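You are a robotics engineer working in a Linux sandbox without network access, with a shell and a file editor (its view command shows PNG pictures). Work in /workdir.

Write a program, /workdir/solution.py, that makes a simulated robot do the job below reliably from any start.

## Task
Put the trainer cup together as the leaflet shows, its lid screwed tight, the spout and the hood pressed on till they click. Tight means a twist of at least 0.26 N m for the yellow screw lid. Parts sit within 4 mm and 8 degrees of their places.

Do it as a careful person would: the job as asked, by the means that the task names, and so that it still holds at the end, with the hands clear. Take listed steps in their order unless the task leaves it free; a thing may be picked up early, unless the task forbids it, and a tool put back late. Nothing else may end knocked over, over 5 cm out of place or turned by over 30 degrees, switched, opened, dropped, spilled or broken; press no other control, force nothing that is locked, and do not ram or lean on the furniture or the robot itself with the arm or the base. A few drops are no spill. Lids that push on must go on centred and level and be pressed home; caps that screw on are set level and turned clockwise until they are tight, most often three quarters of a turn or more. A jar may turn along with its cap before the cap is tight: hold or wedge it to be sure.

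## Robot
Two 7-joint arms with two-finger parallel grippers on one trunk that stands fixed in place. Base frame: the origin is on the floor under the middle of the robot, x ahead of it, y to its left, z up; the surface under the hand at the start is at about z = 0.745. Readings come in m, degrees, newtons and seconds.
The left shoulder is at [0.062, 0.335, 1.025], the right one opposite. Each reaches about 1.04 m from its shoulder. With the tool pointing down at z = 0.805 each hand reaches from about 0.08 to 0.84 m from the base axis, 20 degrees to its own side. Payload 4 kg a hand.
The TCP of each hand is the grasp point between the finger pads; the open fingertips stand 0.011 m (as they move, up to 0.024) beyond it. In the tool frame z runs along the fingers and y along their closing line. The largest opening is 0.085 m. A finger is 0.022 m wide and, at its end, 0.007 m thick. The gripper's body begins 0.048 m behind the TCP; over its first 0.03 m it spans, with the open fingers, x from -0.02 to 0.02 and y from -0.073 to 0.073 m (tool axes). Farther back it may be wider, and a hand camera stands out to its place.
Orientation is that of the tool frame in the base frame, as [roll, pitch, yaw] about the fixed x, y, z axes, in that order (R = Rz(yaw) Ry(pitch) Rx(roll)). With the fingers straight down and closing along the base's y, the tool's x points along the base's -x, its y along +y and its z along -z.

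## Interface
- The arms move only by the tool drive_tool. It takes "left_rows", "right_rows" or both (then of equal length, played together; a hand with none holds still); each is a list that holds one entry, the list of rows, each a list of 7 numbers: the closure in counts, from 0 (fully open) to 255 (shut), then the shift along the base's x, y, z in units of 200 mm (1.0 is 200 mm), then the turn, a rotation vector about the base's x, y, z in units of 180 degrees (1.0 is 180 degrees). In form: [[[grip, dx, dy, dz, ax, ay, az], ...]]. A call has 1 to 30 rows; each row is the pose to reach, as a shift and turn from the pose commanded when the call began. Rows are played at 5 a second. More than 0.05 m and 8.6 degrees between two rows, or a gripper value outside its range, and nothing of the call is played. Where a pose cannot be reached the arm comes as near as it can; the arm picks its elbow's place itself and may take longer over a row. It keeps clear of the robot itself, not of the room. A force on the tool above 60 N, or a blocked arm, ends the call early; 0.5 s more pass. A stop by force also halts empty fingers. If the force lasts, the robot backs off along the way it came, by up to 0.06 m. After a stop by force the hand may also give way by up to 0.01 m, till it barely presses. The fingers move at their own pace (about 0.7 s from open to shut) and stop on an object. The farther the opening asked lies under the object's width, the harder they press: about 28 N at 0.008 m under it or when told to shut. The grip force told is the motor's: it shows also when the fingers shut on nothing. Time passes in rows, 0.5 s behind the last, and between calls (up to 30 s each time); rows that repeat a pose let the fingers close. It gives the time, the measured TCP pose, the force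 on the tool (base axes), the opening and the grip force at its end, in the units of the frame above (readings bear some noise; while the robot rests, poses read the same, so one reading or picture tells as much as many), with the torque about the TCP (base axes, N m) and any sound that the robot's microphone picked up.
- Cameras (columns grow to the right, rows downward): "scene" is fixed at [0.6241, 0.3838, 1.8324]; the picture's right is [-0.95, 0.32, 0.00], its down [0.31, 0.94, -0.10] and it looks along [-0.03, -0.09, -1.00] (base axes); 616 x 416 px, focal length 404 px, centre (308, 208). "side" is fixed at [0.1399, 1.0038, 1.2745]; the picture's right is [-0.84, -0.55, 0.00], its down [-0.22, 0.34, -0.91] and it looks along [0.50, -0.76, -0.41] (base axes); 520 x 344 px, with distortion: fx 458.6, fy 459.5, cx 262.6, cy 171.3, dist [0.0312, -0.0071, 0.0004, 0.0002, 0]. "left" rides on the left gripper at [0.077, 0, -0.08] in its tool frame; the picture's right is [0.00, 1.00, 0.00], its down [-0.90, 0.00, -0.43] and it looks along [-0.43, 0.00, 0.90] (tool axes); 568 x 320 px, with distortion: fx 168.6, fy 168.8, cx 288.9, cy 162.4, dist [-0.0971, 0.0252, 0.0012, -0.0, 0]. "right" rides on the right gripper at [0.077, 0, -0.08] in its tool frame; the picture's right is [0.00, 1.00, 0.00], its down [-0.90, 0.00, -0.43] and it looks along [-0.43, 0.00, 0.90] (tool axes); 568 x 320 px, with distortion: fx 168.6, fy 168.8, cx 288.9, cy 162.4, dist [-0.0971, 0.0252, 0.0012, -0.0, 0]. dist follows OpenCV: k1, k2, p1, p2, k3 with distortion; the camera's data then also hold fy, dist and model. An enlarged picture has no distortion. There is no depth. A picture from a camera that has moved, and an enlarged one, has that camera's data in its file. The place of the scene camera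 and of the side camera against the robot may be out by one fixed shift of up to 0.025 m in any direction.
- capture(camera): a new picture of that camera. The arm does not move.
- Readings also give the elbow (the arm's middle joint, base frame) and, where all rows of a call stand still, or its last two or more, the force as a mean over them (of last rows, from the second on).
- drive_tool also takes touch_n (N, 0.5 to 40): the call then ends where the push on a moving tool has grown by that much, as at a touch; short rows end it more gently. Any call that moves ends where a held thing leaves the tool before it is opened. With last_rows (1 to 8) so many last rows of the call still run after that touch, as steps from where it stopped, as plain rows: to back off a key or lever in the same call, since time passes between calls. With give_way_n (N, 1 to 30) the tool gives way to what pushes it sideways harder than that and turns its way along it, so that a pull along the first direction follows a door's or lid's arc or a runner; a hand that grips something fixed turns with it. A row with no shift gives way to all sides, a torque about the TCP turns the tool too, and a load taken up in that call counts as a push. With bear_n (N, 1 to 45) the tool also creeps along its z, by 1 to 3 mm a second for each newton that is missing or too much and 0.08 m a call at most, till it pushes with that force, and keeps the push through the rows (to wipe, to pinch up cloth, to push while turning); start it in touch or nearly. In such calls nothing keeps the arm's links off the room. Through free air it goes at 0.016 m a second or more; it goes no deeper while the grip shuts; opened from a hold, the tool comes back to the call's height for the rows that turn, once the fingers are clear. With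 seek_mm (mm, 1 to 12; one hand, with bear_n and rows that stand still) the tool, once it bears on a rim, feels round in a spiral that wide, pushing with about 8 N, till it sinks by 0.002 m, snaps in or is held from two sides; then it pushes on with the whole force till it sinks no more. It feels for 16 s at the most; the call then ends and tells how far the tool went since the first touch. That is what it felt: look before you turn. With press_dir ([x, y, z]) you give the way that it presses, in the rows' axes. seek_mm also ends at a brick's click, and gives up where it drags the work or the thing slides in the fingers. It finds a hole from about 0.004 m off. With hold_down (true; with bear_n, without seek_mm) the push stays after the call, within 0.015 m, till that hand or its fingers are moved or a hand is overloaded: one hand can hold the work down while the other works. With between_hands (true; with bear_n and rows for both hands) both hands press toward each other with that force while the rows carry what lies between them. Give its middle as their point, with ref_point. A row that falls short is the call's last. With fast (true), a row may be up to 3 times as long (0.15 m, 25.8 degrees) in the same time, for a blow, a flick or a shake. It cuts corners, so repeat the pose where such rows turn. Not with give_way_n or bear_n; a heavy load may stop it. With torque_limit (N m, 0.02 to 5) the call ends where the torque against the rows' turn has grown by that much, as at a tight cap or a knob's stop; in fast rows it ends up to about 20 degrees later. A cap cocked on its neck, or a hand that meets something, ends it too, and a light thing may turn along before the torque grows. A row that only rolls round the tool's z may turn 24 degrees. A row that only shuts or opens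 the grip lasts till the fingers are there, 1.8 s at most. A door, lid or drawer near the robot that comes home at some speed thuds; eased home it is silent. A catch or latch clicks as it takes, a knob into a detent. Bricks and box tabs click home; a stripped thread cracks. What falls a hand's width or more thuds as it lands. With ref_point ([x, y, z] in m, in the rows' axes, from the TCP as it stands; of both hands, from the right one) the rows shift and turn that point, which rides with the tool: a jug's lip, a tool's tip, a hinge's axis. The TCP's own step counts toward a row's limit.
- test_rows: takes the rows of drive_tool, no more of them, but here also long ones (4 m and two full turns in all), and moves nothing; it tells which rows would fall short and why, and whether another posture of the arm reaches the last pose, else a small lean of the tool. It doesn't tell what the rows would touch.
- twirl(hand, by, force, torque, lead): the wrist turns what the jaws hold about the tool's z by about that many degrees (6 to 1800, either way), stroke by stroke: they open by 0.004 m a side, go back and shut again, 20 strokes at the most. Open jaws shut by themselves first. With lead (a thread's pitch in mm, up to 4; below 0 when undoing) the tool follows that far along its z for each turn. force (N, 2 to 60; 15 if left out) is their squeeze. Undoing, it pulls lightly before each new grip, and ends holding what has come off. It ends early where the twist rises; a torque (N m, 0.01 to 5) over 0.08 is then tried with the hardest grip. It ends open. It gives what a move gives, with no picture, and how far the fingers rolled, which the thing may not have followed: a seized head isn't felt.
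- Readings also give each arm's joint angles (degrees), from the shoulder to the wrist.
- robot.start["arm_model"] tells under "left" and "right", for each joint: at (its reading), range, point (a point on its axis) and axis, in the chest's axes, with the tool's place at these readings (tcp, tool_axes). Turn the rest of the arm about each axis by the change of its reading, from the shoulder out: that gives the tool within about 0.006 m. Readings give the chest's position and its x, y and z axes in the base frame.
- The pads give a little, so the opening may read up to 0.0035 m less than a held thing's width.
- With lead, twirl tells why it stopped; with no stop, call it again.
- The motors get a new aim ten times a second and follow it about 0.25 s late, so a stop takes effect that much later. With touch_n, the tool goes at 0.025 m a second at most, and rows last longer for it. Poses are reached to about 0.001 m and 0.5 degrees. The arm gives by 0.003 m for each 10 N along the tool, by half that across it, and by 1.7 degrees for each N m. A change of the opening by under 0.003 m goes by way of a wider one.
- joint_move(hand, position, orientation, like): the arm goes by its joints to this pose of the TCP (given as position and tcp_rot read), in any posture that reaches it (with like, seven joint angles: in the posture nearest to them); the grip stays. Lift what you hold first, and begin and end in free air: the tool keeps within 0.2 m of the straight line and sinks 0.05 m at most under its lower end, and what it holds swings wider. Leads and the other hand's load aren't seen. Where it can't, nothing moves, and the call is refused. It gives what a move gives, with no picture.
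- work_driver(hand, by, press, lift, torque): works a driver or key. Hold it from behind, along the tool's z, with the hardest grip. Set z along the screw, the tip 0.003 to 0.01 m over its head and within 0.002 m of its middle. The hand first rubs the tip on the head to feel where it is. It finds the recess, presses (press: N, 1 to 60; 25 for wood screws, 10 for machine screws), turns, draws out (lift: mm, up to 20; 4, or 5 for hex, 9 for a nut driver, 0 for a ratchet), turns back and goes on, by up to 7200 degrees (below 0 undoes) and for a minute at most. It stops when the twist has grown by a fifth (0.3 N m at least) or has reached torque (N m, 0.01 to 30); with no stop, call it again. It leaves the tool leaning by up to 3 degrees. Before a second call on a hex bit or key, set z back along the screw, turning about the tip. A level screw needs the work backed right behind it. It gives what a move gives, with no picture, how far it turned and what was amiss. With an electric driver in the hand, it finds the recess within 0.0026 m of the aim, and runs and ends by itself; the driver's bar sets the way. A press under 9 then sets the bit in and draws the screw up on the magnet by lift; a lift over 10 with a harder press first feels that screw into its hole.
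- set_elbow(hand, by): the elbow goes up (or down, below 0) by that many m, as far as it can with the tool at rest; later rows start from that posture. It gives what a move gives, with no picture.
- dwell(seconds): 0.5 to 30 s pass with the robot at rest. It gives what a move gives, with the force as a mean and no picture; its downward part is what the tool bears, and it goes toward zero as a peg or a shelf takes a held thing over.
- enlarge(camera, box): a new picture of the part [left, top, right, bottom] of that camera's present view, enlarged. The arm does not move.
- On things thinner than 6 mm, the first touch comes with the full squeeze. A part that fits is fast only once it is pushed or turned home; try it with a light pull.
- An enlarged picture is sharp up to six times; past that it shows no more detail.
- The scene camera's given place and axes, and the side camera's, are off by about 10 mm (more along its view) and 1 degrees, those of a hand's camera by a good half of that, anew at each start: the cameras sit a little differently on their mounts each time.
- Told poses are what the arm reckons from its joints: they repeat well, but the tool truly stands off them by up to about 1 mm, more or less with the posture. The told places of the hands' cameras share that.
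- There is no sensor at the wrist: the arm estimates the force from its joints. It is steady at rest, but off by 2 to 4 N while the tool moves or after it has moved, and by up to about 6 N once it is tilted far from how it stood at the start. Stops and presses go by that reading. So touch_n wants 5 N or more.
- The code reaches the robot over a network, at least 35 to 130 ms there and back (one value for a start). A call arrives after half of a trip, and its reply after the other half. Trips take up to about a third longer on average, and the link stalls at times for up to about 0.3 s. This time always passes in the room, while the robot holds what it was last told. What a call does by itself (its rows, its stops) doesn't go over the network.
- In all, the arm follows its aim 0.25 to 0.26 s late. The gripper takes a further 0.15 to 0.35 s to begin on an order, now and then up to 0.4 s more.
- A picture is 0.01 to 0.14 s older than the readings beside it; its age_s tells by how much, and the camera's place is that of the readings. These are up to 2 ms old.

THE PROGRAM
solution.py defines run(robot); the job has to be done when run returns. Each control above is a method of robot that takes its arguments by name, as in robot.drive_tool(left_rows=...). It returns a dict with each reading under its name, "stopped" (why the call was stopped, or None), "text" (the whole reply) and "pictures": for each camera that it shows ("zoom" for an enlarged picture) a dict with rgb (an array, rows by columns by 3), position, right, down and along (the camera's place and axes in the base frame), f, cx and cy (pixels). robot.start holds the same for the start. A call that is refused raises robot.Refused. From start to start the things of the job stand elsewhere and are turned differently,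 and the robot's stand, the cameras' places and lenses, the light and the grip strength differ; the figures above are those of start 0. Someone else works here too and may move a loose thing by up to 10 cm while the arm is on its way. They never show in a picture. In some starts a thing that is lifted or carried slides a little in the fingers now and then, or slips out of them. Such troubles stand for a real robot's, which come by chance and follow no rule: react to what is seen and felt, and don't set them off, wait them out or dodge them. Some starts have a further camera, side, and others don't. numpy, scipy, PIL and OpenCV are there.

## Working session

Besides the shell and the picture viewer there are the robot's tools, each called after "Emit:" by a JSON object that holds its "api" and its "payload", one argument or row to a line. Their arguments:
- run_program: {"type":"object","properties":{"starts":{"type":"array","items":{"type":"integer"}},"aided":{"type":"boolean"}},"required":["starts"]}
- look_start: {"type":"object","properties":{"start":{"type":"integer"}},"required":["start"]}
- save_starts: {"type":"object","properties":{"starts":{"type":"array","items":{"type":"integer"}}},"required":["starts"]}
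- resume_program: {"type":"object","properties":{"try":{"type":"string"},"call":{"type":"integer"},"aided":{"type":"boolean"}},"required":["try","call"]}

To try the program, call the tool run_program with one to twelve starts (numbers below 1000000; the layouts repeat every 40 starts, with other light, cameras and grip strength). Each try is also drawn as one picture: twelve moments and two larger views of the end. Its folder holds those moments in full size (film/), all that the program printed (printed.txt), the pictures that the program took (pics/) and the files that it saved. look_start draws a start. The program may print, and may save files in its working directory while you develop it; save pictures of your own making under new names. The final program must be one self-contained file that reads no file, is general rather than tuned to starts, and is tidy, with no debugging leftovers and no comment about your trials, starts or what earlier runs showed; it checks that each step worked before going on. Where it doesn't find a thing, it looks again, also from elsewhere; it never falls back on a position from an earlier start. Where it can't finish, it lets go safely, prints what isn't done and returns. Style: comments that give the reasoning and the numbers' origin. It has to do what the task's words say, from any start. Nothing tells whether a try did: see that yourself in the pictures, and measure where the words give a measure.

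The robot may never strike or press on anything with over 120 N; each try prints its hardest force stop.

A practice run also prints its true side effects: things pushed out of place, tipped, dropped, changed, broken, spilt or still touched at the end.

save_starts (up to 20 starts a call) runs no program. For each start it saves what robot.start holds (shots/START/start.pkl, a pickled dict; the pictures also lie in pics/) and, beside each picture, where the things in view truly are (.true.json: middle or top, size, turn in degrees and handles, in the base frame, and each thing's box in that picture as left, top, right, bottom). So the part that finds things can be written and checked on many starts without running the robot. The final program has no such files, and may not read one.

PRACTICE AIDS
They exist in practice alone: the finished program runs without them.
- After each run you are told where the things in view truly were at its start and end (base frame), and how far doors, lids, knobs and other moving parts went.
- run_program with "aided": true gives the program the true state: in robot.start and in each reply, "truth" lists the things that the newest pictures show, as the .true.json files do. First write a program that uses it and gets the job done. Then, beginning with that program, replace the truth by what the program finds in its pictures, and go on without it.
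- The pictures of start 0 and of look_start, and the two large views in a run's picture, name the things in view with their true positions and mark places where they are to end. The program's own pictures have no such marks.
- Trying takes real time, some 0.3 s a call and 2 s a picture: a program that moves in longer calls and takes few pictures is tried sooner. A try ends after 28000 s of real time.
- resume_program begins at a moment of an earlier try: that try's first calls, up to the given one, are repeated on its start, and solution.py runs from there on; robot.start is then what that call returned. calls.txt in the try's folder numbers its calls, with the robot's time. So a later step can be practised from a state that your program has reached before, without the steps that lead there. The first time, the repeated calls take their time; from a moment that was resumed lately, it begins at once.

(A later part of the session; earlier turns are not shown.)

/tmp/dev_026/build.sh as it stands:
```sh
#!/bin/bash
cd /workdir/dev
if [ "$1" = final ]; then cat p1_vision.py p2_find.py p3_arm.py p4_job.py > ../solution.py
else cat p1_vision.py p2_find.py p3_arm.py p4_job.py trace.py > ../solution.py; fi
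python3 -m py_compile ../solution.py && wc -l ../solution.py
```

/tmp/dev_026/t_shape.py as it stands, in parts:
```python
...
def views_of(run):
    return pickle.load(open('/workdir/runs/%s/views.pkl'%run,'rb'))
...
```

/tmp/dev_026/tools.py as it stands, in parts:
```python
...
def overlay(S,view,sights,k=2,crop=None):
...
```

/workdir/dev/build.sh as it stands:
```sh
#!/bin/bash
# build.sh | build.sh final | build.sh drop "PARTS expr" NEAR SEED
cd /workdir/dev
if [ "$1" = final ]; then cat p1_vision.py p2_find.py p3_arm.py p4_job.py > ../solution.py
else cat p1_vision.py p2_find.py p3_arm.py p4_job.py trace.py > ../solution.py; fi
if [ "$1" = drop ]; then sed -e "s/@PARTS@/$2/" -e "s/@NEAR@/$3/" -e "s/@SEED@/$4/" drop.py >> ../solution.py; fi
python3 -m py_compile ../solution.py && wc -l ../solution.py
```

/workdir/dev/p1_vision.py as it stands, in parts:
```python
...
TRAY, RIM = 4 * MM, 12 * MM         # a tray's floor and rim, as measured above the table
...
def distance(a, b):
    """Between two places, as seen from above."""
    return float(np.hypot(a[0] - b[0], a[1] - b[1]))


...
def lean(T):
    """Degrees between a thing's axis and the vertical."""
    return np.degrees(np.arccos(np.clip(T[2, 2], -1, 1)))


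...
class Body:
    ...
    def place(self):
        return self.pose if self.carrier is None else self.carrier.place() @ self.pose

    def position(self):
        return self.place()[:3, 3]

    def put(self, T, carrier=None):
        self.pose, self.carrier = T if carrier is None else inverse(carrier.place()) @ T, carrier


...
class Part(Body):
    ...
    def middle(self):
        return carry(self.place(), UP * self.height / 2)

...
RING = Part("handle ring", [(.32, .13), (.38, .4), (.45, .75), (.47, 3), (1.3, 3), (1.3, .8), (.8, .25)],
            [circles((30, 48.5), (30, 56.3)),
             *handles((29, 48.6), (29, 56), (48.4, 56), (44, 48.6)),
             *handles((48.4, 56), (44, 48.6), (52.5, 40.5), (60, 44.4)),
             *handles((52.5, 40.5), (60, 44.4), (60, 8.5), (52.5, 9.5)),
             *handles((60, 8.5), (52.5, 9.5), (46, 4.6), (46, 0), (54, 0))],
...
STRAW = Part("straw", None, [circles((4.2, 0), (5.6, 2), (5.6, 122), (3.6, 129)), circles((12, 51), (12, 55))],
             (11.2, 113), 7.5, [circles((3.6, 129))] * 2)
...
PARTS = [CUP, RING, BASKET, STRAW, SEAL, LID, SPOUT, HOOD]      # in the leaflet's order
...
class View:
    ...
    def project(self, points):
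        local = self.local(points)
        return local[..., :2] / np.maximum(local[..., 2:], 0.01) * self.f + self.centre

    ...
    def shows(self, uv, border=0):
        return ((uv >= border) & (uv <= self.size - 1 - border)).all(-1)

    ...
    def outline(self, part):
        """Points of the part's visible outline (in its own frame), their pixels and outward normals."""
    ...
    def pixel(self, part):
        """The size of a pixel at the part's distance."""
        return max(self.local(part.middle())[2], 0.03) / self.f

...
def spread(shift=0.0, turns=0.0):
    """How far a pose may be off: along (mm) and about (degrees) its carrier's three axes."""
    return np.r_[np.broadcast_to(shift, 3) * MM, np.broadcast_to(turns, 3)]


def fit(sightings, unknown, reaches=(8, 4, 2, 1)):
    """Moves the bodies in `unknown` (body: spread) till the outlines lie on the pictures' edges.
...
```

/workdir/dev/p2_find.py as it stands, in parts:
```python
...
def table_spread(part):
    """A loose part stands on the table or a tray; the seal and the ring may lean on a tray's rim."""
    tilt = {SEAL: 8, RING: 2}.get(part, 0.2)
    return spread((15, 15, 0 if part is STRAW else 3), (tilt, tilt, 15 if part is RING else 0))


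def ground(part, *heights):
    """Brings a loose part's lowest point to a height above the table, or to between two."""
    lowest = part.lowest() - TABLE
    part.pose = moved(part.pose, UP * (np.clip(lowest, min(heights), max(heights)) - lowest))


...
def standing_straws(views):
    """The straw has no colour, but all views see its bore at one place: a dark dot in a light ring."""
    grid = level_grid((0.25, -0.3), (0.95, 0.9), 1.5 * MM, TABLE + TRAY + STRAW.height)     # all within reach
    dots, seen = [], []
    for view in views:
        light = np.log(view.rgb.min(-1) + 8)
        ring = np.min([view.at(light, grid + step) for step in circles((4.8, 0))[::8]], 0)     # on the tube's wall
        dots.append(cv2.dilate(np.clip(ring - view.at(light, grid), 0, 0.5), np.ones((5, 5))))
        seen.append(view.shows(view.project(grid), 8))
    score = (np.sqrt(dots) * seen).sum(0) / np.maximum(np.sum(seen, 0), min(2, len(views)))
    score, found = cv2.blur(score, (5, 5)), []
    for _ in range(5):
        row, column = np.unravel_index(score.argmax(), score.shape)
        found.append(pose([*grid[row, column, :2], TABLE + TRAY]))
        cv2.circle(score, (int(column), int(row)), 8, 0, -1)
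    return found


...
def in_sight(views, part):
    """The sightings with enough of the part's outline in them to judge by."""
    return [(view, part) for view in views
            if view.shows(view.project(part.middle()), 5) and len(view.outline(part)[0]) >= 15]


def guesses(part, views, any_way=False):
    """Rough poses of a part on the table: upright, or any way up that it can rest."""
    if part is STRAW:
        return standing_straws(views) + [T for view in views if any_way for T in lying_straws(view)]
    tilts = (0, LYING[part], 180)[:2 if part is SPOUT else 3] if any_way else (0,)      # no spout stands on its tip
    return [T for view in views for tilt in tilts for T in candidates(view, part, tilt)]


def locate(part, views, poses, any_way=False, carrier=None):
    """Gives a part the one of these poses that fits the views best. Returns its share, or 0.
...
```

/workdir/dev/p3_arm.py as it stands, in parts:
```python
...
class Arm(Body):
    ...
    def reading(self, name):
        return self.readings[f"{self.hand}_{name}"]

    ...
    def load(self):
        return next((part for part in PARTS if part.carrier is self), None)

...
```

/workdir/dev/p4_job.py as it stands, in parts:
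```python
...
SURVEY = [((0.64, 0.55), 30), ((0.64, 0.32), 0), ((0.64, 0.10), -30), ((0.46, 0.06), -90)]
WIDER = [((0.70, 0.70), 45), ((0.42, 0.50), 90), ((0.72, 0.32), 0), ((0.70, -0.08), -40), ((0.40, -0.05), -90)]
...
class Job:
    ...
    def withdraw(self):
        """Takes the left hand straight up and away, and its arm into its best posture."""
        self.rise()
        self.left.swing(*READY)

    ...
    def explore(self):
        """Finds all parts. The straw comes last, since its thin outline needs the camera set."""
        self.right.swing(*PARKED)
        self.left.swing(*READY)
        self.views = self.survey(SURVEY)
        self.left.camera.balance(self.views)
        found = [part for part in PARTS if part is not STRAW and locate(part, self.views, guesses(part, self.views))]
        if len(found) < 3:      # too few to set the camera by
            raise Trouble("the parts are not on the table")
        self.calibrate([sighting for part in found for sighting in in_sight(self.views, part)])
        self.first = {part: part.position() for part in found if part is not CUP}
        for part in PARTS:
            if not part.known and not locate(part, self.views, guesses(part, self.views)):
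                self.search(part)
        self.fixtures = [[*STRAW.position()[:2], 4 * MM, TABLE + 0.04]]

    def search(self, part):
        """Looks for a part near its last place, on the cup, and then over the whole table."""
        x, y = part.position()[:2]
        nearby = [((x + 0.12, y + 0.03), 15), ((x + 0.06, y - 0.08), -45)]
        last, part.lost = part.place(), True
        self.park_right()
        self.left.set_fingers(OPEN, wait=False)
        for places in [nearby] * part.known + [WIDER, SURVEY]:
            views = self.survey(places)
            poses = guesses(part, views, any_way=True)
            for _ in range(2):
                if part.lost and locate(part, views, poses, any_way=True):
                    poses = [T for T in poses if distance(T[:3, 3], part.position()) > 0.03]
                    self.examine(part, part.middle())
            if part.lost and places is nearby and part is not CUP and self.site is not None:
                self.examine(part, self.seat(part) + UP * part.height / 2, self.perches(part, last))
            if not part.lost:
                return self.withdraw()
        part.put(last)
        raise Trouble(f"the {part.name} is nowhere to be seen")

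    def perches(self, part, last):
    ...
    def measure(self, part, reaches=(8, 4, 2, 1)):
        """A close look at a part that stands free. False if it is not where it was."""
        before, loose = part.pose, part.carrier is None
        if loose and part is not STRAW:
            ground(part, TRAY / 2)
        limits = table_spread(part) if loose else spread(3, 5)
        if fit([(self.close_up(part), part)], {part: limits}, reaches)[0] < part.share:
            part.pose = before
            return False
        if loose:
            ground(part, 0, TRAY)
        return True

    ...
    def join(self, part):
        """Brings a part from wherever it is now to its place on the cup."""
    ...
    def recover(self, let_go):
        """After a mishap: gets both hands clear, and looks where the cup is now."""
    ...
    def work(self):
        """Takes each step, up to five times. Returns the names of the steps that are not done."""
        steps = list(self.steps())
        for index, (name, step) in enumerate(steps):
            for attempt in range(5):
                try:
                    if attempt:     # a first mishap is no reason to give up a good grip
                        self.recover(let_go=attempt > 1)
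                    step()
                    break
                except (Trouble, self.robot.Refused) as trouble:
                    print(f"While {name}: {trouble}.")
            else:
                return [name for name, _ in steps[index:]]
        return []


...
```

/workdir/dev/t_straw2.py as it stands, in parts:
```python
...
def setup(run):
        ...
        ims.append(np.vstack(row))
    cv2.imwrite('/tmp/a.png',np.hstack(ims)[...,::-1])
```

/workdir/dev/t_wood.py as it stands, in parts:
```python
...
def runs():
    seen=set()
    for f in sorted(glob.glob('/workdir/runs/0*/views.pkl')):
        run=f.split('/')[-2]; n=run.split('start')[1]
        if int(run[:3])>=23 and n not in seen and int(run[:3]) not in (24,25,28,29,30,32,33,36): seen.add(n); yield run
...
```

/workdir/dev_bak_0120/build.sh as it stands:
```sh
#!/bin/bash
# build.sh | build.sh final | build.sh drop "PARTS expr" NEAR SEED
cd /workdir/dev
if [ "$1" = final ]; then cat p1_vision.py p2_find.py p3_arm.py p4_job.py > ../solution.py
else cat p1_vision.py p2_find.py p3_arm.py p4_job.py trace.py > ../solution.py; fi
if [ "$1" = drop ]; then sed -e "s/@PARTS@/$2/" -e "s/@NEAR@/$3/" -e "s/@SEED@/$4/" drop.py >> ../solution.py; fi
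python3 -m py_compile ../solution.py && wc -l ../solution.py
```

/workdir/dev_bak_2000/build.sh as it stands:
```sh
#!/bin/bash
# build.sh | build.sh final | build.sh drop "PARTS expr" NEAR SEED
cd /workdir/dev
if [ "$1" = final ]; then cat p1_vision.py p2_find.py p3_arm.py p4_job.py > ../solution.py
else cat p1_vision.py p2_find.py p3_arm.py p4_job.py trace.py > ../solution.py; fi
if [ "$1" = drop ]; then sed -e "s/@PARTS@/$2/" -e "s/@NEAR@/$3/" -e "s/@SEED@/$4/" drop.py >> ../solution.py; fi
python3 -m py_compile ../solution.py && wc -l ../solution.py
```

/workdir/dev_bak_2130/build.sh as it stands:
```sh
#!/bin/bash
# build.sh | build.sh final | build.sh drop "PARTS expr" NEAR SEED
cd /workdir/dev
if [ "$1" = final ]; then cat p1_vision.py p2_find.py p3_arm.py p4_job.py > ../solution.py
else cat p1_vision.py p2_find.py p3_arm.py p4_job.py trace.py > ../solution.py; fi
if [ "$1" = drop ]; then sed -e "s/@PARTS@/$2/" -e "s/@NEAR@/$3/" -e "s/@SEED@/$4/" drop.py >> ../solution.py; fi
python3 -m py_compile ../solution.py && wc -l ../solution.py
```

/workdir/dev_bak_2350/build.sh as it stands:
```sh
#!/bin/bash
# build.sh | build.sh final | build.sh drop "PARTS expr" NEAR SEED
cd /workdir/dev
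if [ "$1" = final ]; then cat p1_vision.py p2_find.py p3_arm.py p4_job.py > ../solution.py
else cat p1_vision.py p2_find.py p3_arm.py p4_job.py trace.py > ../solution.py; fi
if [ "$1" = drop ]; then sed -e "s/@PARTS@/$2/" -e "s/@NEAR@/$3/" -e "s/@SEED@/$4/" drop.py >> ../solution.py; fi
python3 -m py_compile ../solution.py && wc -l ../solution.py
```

```bash
cd /workdir && python3 - <<'EOF'
import glob,re,numpy as np
rows=[]
for f in sorted(glob.glob('runs/04[45]_*/trace.txt')):
    q=None; out=[]
    for l in open(f):
        m=re.search(r'\. (drive|joint|twirl) l .* q \[([^\]]*)\]',l)
        if m: q=list(map(int,m.group(2).split()))
        if '> pick ' in l or '> screw' in l: out.append('%s(%d %d %d)'%(l.split()[-1][:2],*q[:3]))
    print(f[5:17],' '.join(out))
EOF
grep -n "fell short" -B22 runs/045_start151/trace.txt | cut -c1-170 | head -40
```

```text
044_start139 cu(2 20 -29) ri(27 21 8) ba(38 17 22) ba(-7 17 3) st(17 15 -4) ri(16 14 -5) li(15 14 -7) sc(16 13 -5) sp(14 13 -8) ho(13 12 -9)
044_start140 cu(2 20 -28) ri(21 18 -3) ba(28 12 5) st(21 11 -2) st(-9 17 1) ri(13 9 -12) li(17 9 -8) sc(18 8 -5) sp(13 9 -11) ho(12 7 -13)
044_start141 cu(1 20 -29) ri(17 20 -5) cu(-9 17 0) cu(-9 17 0) ri(17 20 -5) ba(21 15 1) st(19 14 -3) ri(18 12 -4) li(22 12 0) sc(20 11 -1) sp(13 12 -9) ho(13 10 -10)
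044_start142 cu(3 20 -27) ri(17 22 -4) ba(7 18 -16) st(14 16 -7) ri(14 14 -8) li(12 14 -9) sc(14 14 -8) sp(13 14 -8) ho(14 12 -7)
044_start143 cu(1 20 -29) ri(40 12 15) ba(34 6 6) st(29 5 2) ri(28 2 1) li(26 3 -1) sc(24 1 -4) sp(13 2 -14) ho(13 0 -14)
044_start144 cu(2 20 -28) ri(11 14 -18) ba(31 6 4) st(22 5 -6) ri(22 3 -6) li(22 3 -6) sc(24 2 -3) sp(14 3 -14) ho(15 1 -13)
044_start145 cu(2 20 -29) ri(9 23 -14) ba(24 17 6) st(20 16 0) ri(19 15 -1) li(66 22 62) sc(65 20 58) sp(14 14 -7) ho(12 12 -9)
044_start146 cu(2 20 -28) ri(28 16 5) ba(43 11 23) st(30 9 7) ri(27 7 3) li(26 7 2) sc(27 6 4) sp(13 7 -12) ho(12 5 -13)
044_start147 cu(2 20 -27) ri(20 26 2) ba(14 22 -5) st(17 21 -2) ri(17 19 -2) li(16 19 -4) sc(15 18 -5) sp(13 19 -8) ho(12 17 -9)
044_start148 cu(1 20 -29) ri(13 13 -17) ba(10 7 -20) st(17 6 -12) ri(13 3 -16) li(17 3 -12) sc(17 2 -11) sp(13 3 -16) ho(10 0 -17)
044_start149 cu(1 20 -30) ri(26 17 4) ba(41 12 21) st(37 11 16) ri(39 9 19) li(39 9 18) sc(39 8 18) sp(18 9 -6) ho(16 7 -8)
044_start150 cu(2 20 -28) ri(21 21 1) ba(9 17 -14) st(17 16 -5) ri(16 14 -5) li(13 14 -9) li(-9 17 1) sc(16 12 -6) sp(13 13 -9) ho(27 11 7)
045_start151 cu(4 20 -25) ri(11 22 -11) ba(15 18 -6) st(17 17 -3) ri(17 15 -4) li(15 15 -6) sc(15 14 -6) sp(16 14 -5) ho(141 -35 95) ho(10 10 -4)
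045_start152 cu(3 20 -27) cu(-6 16 5) ri(20 13 -9) ba(18 7 -10) st(22 6 -6) ri(21 3 -7) li(20 3 -7) sc(20 2 -7) sp(14 3 -15) ho(14 1 -13)
045_start153 cu(3 20 -27) ri(17 21 -5) ba(34 16 17) st(29 14 10) ri(29 12 10) li(30 12 11) sc(29 12 10) sp(14 13 -8) ho(12 11 -11)
045_start154 cu(6 19 -23) ri(9 22 -15) ba(8 17 -15) st(16 15 -5) ri(15 13 -6) li(16 13 -5) sc(13 13 -9) sp(13 13 -9) ho(13 12 -10)
045_start155 cu(3 20 -27) ri(20 12 -10) ba(22 6 -7) st(18 4 -12) ri(17 2 -11) li(-41 31 -95) sc(-7 2 -36) sp(15 2 -14) ho(13 0 -15)
045_start156 cu(2 20 -28) ri(17 18 -8) ba(8 13 -17) st(18 12 -6) ri(16 9 -8) li(18 9 -6) sc(18 8 -5) sp(15 9 -10) ho(13 7 -11)
045_start157 cu(1 20 -29) ri(17 12 -13) ba(41 4 14) st(22 4 -6) ri(20 1 -8) li(25 1 -3) sc(25 0 -3) sp(12 1 -16) ho(12 -2 -15)
045_start158 cu(2 20 -28) ri(11 27 -9) ba(23 22 8) st(18 21 1) ri(18 20 0) li(18 20 0) sc(18 19 0) sp(12 20 -7) ho(13 17 -6)
045_start159 cu(4 20 -25) cu(-9 17 1) ri(-1 16 -35) ba(20 7 -9) st(19 6 -10) ri(18 3 -10) li(22 3 -7) sc(20 2 -8) sp(14 3 -14) ho(16 0 -13)
045_start160 cu(1 20 -30) ri(28 22 11) ba(24 17 5) st(28 16 10) ri(28 14 11) li(27 14 8) sc(24 14 6) sp(13 15 -8) ho(12 12 -9)
045_start161 cu(2 20 -29) ri(1 17 -37) ba(24 7 -7) st(-10 17 0) ri(17 4 -15) li(17 3 -15) sc(17 2 -14) sp(17 3 -15) ho(17 0 -15)
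045_start162 cu(2 20 -28) ri(24 17 1) ba(45 12 26) st(45 11 25) ri(12 9 -12) li(16 9 -8) li(-9 17 0) sc(17 8 -7) sp(15 9 -9) ho(12 7 -13)
478- 388.1 #243    . drive l 5 {'touch_n': 6} [383.  206.7 918. ] o10.8 g24 F [ 0.1 -0.5  2.5] q [104   8  74 143  44  12 -73]  stopped in row 5 (left hand): the force on
479- 388.1 #243    > press spout np.True_
480- 388.8 #244     . drive l 1  [381.7 206.9 918.2] o10.8 g24 F [ 0.  -1.2  1.2] q [105   8  75 143  45  12 -74]   
481- 388.8 #244    < press True
482- 388.8 #244   < offer True
483- 390.3 #245   . drive l 2  [381.7 206.8 918.3] o25.1 g0 F [-0.6 -0.3  0.7] q [104   8  75 143  45  12 -74]   
484- 390.3 #245   > sits spout
485- 393.0 #246    . drive l 8  [391.3 208.9 953.4] o24.8 g0 F [-1.1  0.2  2.9] q [141 -35  95 113  38  69 -61]   
486- 393.0 #248    FIT 48 sp0.93 sp1.00 cu0.72 0.2s
487- 393.0 #248          spout [391.3 208.3 872.2] lean 1.1 err[1.7 0.3 0.2] tilt 1.1/0 
488- 393.0 #248          cup [391.9 208.3 745. ] lean 0.0 err[1.9 0.3 0. ] tilt 0.0/0 yaw -1.4/-2.0 
489- 393.0 #248         cam [-3.2  1.7  9.8] [ 6.   2.1 -0.8]
490- 393.0 #248         cam [4.2 2.5 2. ] [-4.7  2.6  0.9]
491- 393.0 #248   < sits True
492- 393.0 #248  > join hood
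493- 393.0 #248   > pick hood
494- 393.0 #248    > stand_up hood
495- 393.0 #248     > plan_grip hood
496- 393.0 #248     < plan_grip [692. -35. 784.] b-30 t10
497- 393.0 #248    > plan_grip hood
498- 393.0 #248    < plan_grip [692. -35. 784.] b-30 t10
499- 397.4 #249    . drive l 18  [599.8  40.5 887.2] o67.2 g0 F [0.4 1.2 0.8] q [176 -72  90  73  78  90 -48]   ['left hand out of reach, approached as far as the arm can
500: 397.4 #249   !  pick Trouble('the left arm fell short')
501: 397.4 #249  !  join Trouble('the left arm fell short')
```

```bash
cd /workdir && cp -r dev dev_bak_0205 && python3 - <<'EOF'
import re
def sub(f,a,b):
    s=open(f).read(); assert s.count(a)==1,(f,a,s.count(a)); open(f,'w').write(s.replace(a,b))
p2,p4='dev/p2_find.py','dev/p4_job.py'
sub(p2,"return spread((15, 15, 0 if part is STRAW else 3), (tilt, tilt, 15 if part is RING else 0))","return spread((15, 15, 3), (tilt, tilt, 15 if part is RING else 0))")
sub(p2,"""    for _ in range(5):
        row, column = np.unravel_index(score.argmax(), score.shape)
        found.append(pose""","""    for _ in range(12):     # the leaflet's print has many such dots
        row, column = np.unravel_index(score.argmax(), score.shape)
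        found.append(pose""")
sub(p4,"""        if loose and part is not STRAW:
            ground(part, TRAY / 2)
        limits = table_spread(part) if loose else spread(3, 5)
""","""        limits = table_spread(part) if loose else spread(3, 5)
        if loose and part is STRAW:
            limits[2] = 0           # its thin top does not tell how high it stands
        elif loose:
            ground(part, TRAY / 2)
""")
sub(p4,"""            if not part.known and not locate(part, self.views, guesses(part, self.views)):
                self.search(part)
""","""            part.lost = part not in found and not locate(part, self.views, guesses(part, self.views))
            if part.lost:
                self.search(part)
""")
sub(p4,"""        last, part.lost = part.place(), True
""","""        last, known, part.lost = part.place(), part.known, True
""")
sub(p4,"for places in [nearby] * part.known + [WIDER, SURVEY]:","for places in [nearby] * known + [WIDER, SURVEY]:")
sub(p4,"""        part.put(last)
        raise""","""        part.put(last)
        part.known = known
        raise""")
sub(p4,"""                        self.recover(let_go=attempt > 1)
""","""                        self.recover(let_go=attempt > 1)
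                    elif index and abs(self.left.reading("joint angles")[2]) > 60:
                        self.withdraw()     # tilted grips have twisted the upper arm, which costs reach
""")
EOF
cat > dev/t_straw4.py <<'EOF'
import sys; sys.path.insert(0,'/workdir/dev')
from t_straw2 import *
from multiprocessing import Pool
import time
def one(run):
    try: S,views,tr,F=setup(run); t=tr['white inner straw']
    except Exception as e: return None
    p=S.STRAW; t0=time.time(); G=S.guesses(p,views)
    rank=[i for i,T in enumerate(G) if S.distance(T[:3,3],t['centre'])<.009]
    sh=S.locate(p,views,G)
    return '%s rank %s share %.2f err %s %.1fs'%(run,rank,sh,((p.middle()-t['centre'])*1000).round(),time.time()-t0)
if __name__=='__main__':
    R=[r for r in runs() if int(r[:3])<40]+['040_start124','045_start161','045_start162']
    with Pool(2) as P:
        for r in P.imap(one,R):
            if r: print(r,flush=True)
    S=load('p1_vision.py','p2_find.py','p3_arm.py','p4_job.py'); F=views_of('045_start161'); cams={}
    views=[mk(S,f,cams) for f in F if 58<f['n']<=65]; print(len(views))
    G=[T for T in S.guesses(S.STRAW,views,True) if S.distance(T[:3,3],(.583,.426))<.115]; print([T[:3,3] for T in G])
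    print(S.locate(S.STRAW,views,G,True),S.STRAW.position())
EOF
OMP_NUM_THREADS=1 python3 dev/t_straw4.py
```

```text
023_start81 rank [2] share 0.76 err [3. 1. 1.] 3.0s
023_start82 rank [0] share 0.74 err [3. 0. 1.] 3.1s
023_start83 rank [0] share 0.83 err [-0. -1.  1.] 3.0s
023_start84 rank [0] share 0.60 err [3. 1. 1.] 2.9s
023_start85 rank [0] share 0.83 err [4. 1. 1.] 2.9s
023_start86 rank [0] share 0.73 err [2. 1. 1.] 2.8s
026_start87 rank [0] share 0.78 err [ 2. -1.  1.] 2.9s
026_start88 rank [0] share 0.76 err [3. 2. 1.] 2.8s
026_start89 rank [0] share 0.70 err [ 4. -0.  1.] 2.8s
026_start90 rank [0] share 0.81 err [2. 2. 1.] 2.8s
027_start100 rank [0] share 0.72 err [2. 1. 1.] 2.8s
027_start101 rank [0] share 0.64 err [4. 2. 1.] 2.8s
027_start102 rank [0] share 0.85 err [ 2. -0.  1.] 2.6s
027_start91 rank [0] share 0.74 err [ 1. -1.  1.] 2.8s
027_start92 rank [0] share 0.77 err [1. 1. 1.] 2.8s
027_start93 rank [0] share 0.82 err [ 1. -1.  1.] 3.0s
027_start94 rank [0] share 0.73 err [4. 2. 1.] 2.8s
027_start95 rank [0] share 0.81 err [2. 0. 1.] 3.0s
027_start96 rank [2] share 0.75 err [0. 2. 1.] 2.9s
027_start97 rank [3] share 0.69 err [ 1. -0.  1.] 2.9s
027_start98 rank [0] share 0.67 err [ 1. -0.  1.] 2.9s
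027_start99 rank [0] share 0.86 err [1. 1. 1.] 3.0s
031_start103 rank [0] share 0.77 err [ 2. -0.  1.] 3.0s
031_start104 rank [0] share 0.79 err [2. 0. 1.] 3.0s
031_start105 rank [0] share 0.77 err [ 1. -0.  1.] 2.8s
031_start106 rank [0] share 0.82 err [1. 1. 1.] 2.8s
031_start107 rank [0] share 0.70 err [3. 1. 1.] 3.1s
031_start108 rank [1] share 0.73 err [0. 1. 1.] 3.0s
031_start109 rank [0] share 0.71 err [1. 0. 1.] 2.8s
031_start110 rank [0] share 0.83 err [0. 1. 1.] 2.8s
031_start111 rank [0] share 0.83 err [3. 0. 1.] 3.0s
031_start112 rank [1] share 0.76 err [0. 0. 1.] 2.9s
031_start113 rank [0] share 0.84 err [ 1. -1.  1.] 3.0s
034_start114 rank [0] share 0.73 err [3. 0. 1.] 2.8s
035_start115 rank [0] share 0.74 err [2. 3. 1.] 3.1s
035_start116 rank [0] share 0.74 err [3. 1. 1.] 2.7s
035_start117 rank [0] share 0.91 err [ 2. -1.  1.] 2.8s
035_start118 rank [0] share 0.64 err [ 4. -1.  1.] 3.1s
035_start119 rank [0] share 0.75 err [ 2. -0.  1.] 2.8s
035_start120 rank [0] share 0.72 err [3. 1. 1.] 2.6s
037_start121 rank [0] share 0.74 err [ 2. -1.  1.] 2.8s
039_start122 rank [1] share 0.72 err [4. 1. 1.] 2.9s
039_start123 rank [0] share 0.79 err [1. 0. 1.] 2.8s
039_start124 rank [0] share 0.70 err [ 2. -1.  1.] 2.9s
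039_start125 rank [0] share 0.85 err [ 1. -1.  1.] 2.8s
039_start126 rank [0] share 0.80 err [-113. -144.   -2.] 2.8s
039_start127 rank [0] share 0.82 err [ 2. -1.  1.] 3.0s
040_start124 rank [0] share 0.71 err [ 1. -1.  1.] 2.9s
045_start161 rank [5] share 0.68 err [3. 1. 1.] 2.8s
045_start162 rank [0] share 0.69 err [ 3. -1.  1.] 2.8s
4
[array([0.65, 0.52, 0.75]), array([0.65, 0.34, 0.75]), array([0.61, 0.52, 0.75]), array([0.66, 0.39, 0.75]), array([0.58, 0.42, 0.75]), array([0.66, 0.36, 0.75]), array([0.52, 0.48, 0.76]), array([0.64, 0.42, 0.76])]
0 [0. 0. 0.]
```

```bash
cd /workdir && cat > /tmp/q.py <<'EOF'
import sys; sys.path.insert(0,'/workdir/dev')
from t_straw2 import *
def strip(S,views,p):
    ims=[]
    for v in views:
        uv=v.project(p.middle()).astype(int)
        if not v.shows(uv): continue
        im=cv2.copyMakeBorder(overlay(S,v,[p]),200,200,200,200,0)
        h=int(.09/v.pixel(p)); h=min(h,199)
        ims.append(cv2.resize(im[uv[1]+200-h:uv[1]+200+h,uv[0]+200-h:uv[0]+200+h],(250,250)))
    return np.hstack(ims+[np.zeros((250,250,3),'u1')]*(7-len(ims)))[:,:1750]
S,views,tr,F=setup('039_start126'); p=S.STRAW; print(tr['white inner straw']['centre'],{k:v['centre'] for k,v in tr.items()})
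for T in S.guesses(p,views):
    p.put(T); s=S.in_sight(views,p)
    sh=S.fit(s,{p:S.table_spread(p)},(4,2,1)) if s else []
    print(T[:3,3]*1000,p.position()*1000,np.round(sh,2),[len(v.outline(p)[0]) for v,_ in s])
S.locate(p,views,S.guesses(p,views)); a=strip(S,views,p)
S=load('p1_vision.py','p2_find.py','p3_arm.py','p4_job.py'); F=views_of('045_start161'); cams={}; p=S.STRAW
views=[mk(S,f,cams) for f in F if 58<f['n']<=65]
for T in S.guesses(p,views,True):
    if S.distance(T[:3,3],(.579,.424))<.01:
        p.put(T); s=S.in_sight(views,p); print(T[:3,3],S.fit(s,{p:S.spread((15,15,5),(10,10,15))},(12,8,4,2,1)),p.position()*1000,S.lean(p.place()))
        b=strip(S,views,p)
        p.put(T); s=S.in_sight(views,p); print(T[:3,3],S.fit(s,{p:S.spread((15,15,5),(10,10,15))},(4,2,1)),p.position()*1000,S.lean(p.place()))
cv2.imwrite('/tmp/a.png',np.vstack([a,b])[...,::-1])
EOF
python3 /tmp/q.py
```

```text
[0.685, 0.493, 0.813] {'blue trainer cup': [0.667, 0.35, 0.799], 'orange handle ring': [0.566, 0.545, 0.777], 'green fruit basket': [0.749, 0.682, 0.777], 'white inner straw': [0.685, 0.493, 0.813], 'pink seal ring': [0.747, 0.301, 0.751], 'yellow screw lid': [0.55, 0.359, 0.767], 'teal spout': [0.636, -0.024, 0.763], 'purple hood': [0.513, 0.157, 0.768], 'cream tray': [0.64, 0.538, 0.764], 'white tray': [0.661, 0.115, 0.751], 'trainer cup leaflet': [0.897, 0.329, 0.878]}
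[688.  496.5 749. ] [687.8  494.88 750.88] [0.79 0.57 0.8  0.73 0.52] [39, 44, 50, 67, 61]
[928.  352.5 749. ] [924.97 352.08 750.54] [0.37 0.33 0.4 ] [43, 82, 63]
[391. 636. 749.] [391.11 633.66 749.37] [0.37 0.27] [46, 60]
[889.  283.5 749. ] [885.41 282.21 751.71] [0.33 0.44 0.47] [72, 72, 64]
[928.  292.5 749. ] [929.17 292.34 747.41] [0.52 0.   0.2 ] [79, 40, 65]
[919.  367.5 749. ] [915.78 367.31 749.26] [0.14 0.3  0.45] [42, 79, 40]
[392.5 856.5 749. ] [392.47 860.2  745.64] [0.25 0.24] [64, 69]
[572.5 348.  749. ] [571.8  349.25 746.08] [0.81 0.85 0.83 0.71] [37, 39, 18, 24]
[391.  784.5 749. ] [389.3  783.24 750.18] [0.32 0.04 0.19] [60, 46, 63]
[319.    1.5 749. ] [318.22   2.94 748.26] [0.1  0.28 0.2 ] [20, 46, 59]
[392.5 874.5 749. ] [394.08 872.13 749.58] [0.22 0.33] [67, 69]
[580. 582. 749.] [583.13 581.29 751.38] [0.67 0.67 0.11 0.02] [36, 39, 44, 56]
[0.58 0.42 0.75] [np.float64(0.30833333333333335), np.float64(0.5402298850574713), np.float64(0.5555555555555556), np.float64(0.3333333333333333)] [581.89 425.53 755.69] 0.9514890002290479
[0.58 0.42 0.75] [np.float64(0.391304347826087), np.float64(0.32142857142857145), np.float64(0.4462809917355372), np.float64(0.4788732394366197)] [581.96 425.49 750.08] 1.240224528112904
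```

View /tmp/a.png

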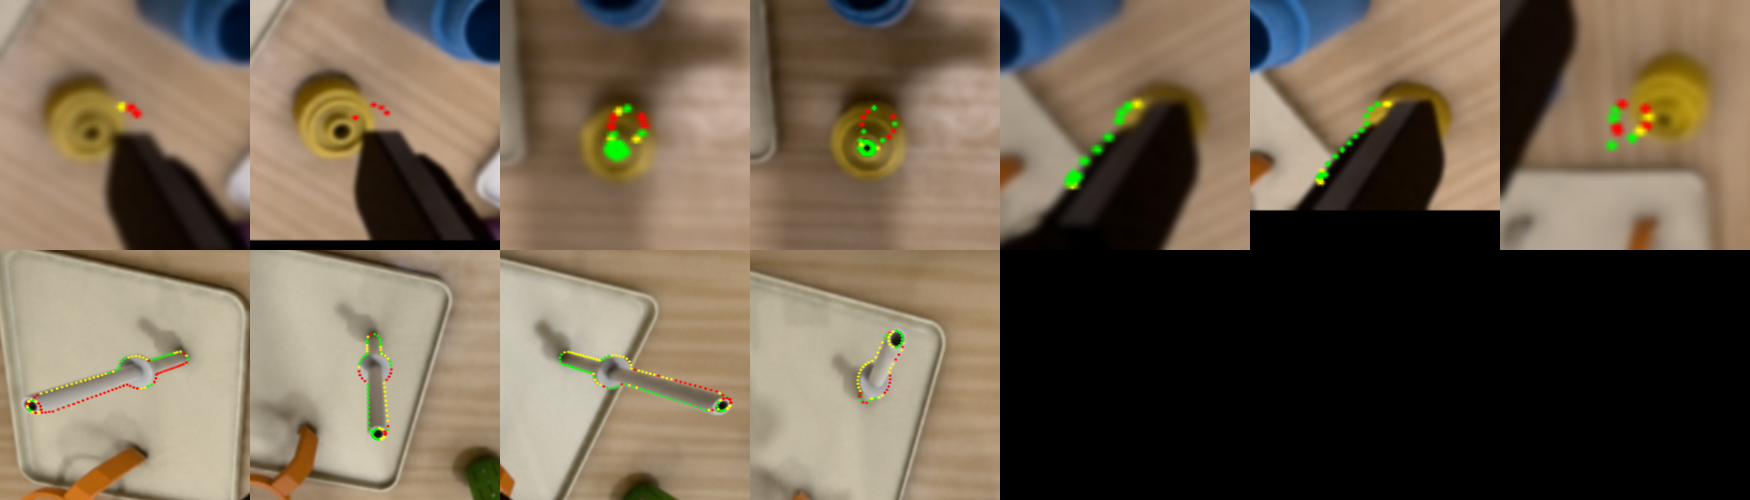

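```bash
cd /workdir && python3 - <<'EOF'
def sub(f,a,b):
    s=open(f).read(); assert s.count(a)==1,(f,a,s.count(a)); open(f,'w').write(s.replace(a,b))
p2='dev/p2_find.py'
sub(p2,"""    score, found = cv2.blur(score, (5, 5)), []
""","""    score, found = cv2.blur(score, (5, 5)), []
    for part in PARTS:
        if part.known and part is not STRAW:        # the hole in the lid or the spout looks the same
            score[np.linalg.norm((grid - part.middle())[..., :2], axis=-1) < part.width / 2 + 0.01] = 0
""")
EOF
sed -i "s/R=\[r for r in runs() if int(r\[:3\])<40\]+.*/R=list(runs())+['040_start124','040_start126']/" dev/t_straw4.py && OMP_NUM_THREADS=1 python3 dev/t_straw4.py > /tmp/s4.txt; awk '{print $1,$3,$5,$7,$8,$9,$10}' /tmp/s4.txt | sort -k3 | head -12; python3 - <<'EOF'
import re
bad=0;n=0
for l in open('/tmp/s4.txt'):
    m=re.search(r'err \[(.*)\]',l)
    if m:
        e=[abs(float(x)) for x in m.group(1).split()]; n+=1
        if max(e)>5: print(l)
print(n)
EOF
```

```text
4      
0 0.     
[array([0.65, 0.75]), 0.34, array([0.61, 0.52, 0.75]), array([0.66,
023_start84 [0] 0.60 [3. 1. 1.] 3.1s
045_start160 [0] 0.61 [3. 3. 1.] 2.9s
044_start147 [0] 0.61 [4. 1. 1.] 3.0s
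035_start118 [0] 0.64 [ 4. -1. 1.]
045_start151 [0] 0.64 [3. 0. 1.] 2.7s
027_start101 [0] 0.64 [4. 2. 1.] 2.9s
043_start138 [2] 0.66 [2. 1. 1.] 3.0s
027_start98 [0] 0.67 [ 1. -0. 1.]
045_start161 [5] 0.68 [3. 1. 1.] 2.9s
84
```

```bash
cd /workdir && dev/build.sh
```

```text
1867 ../solution.py
```

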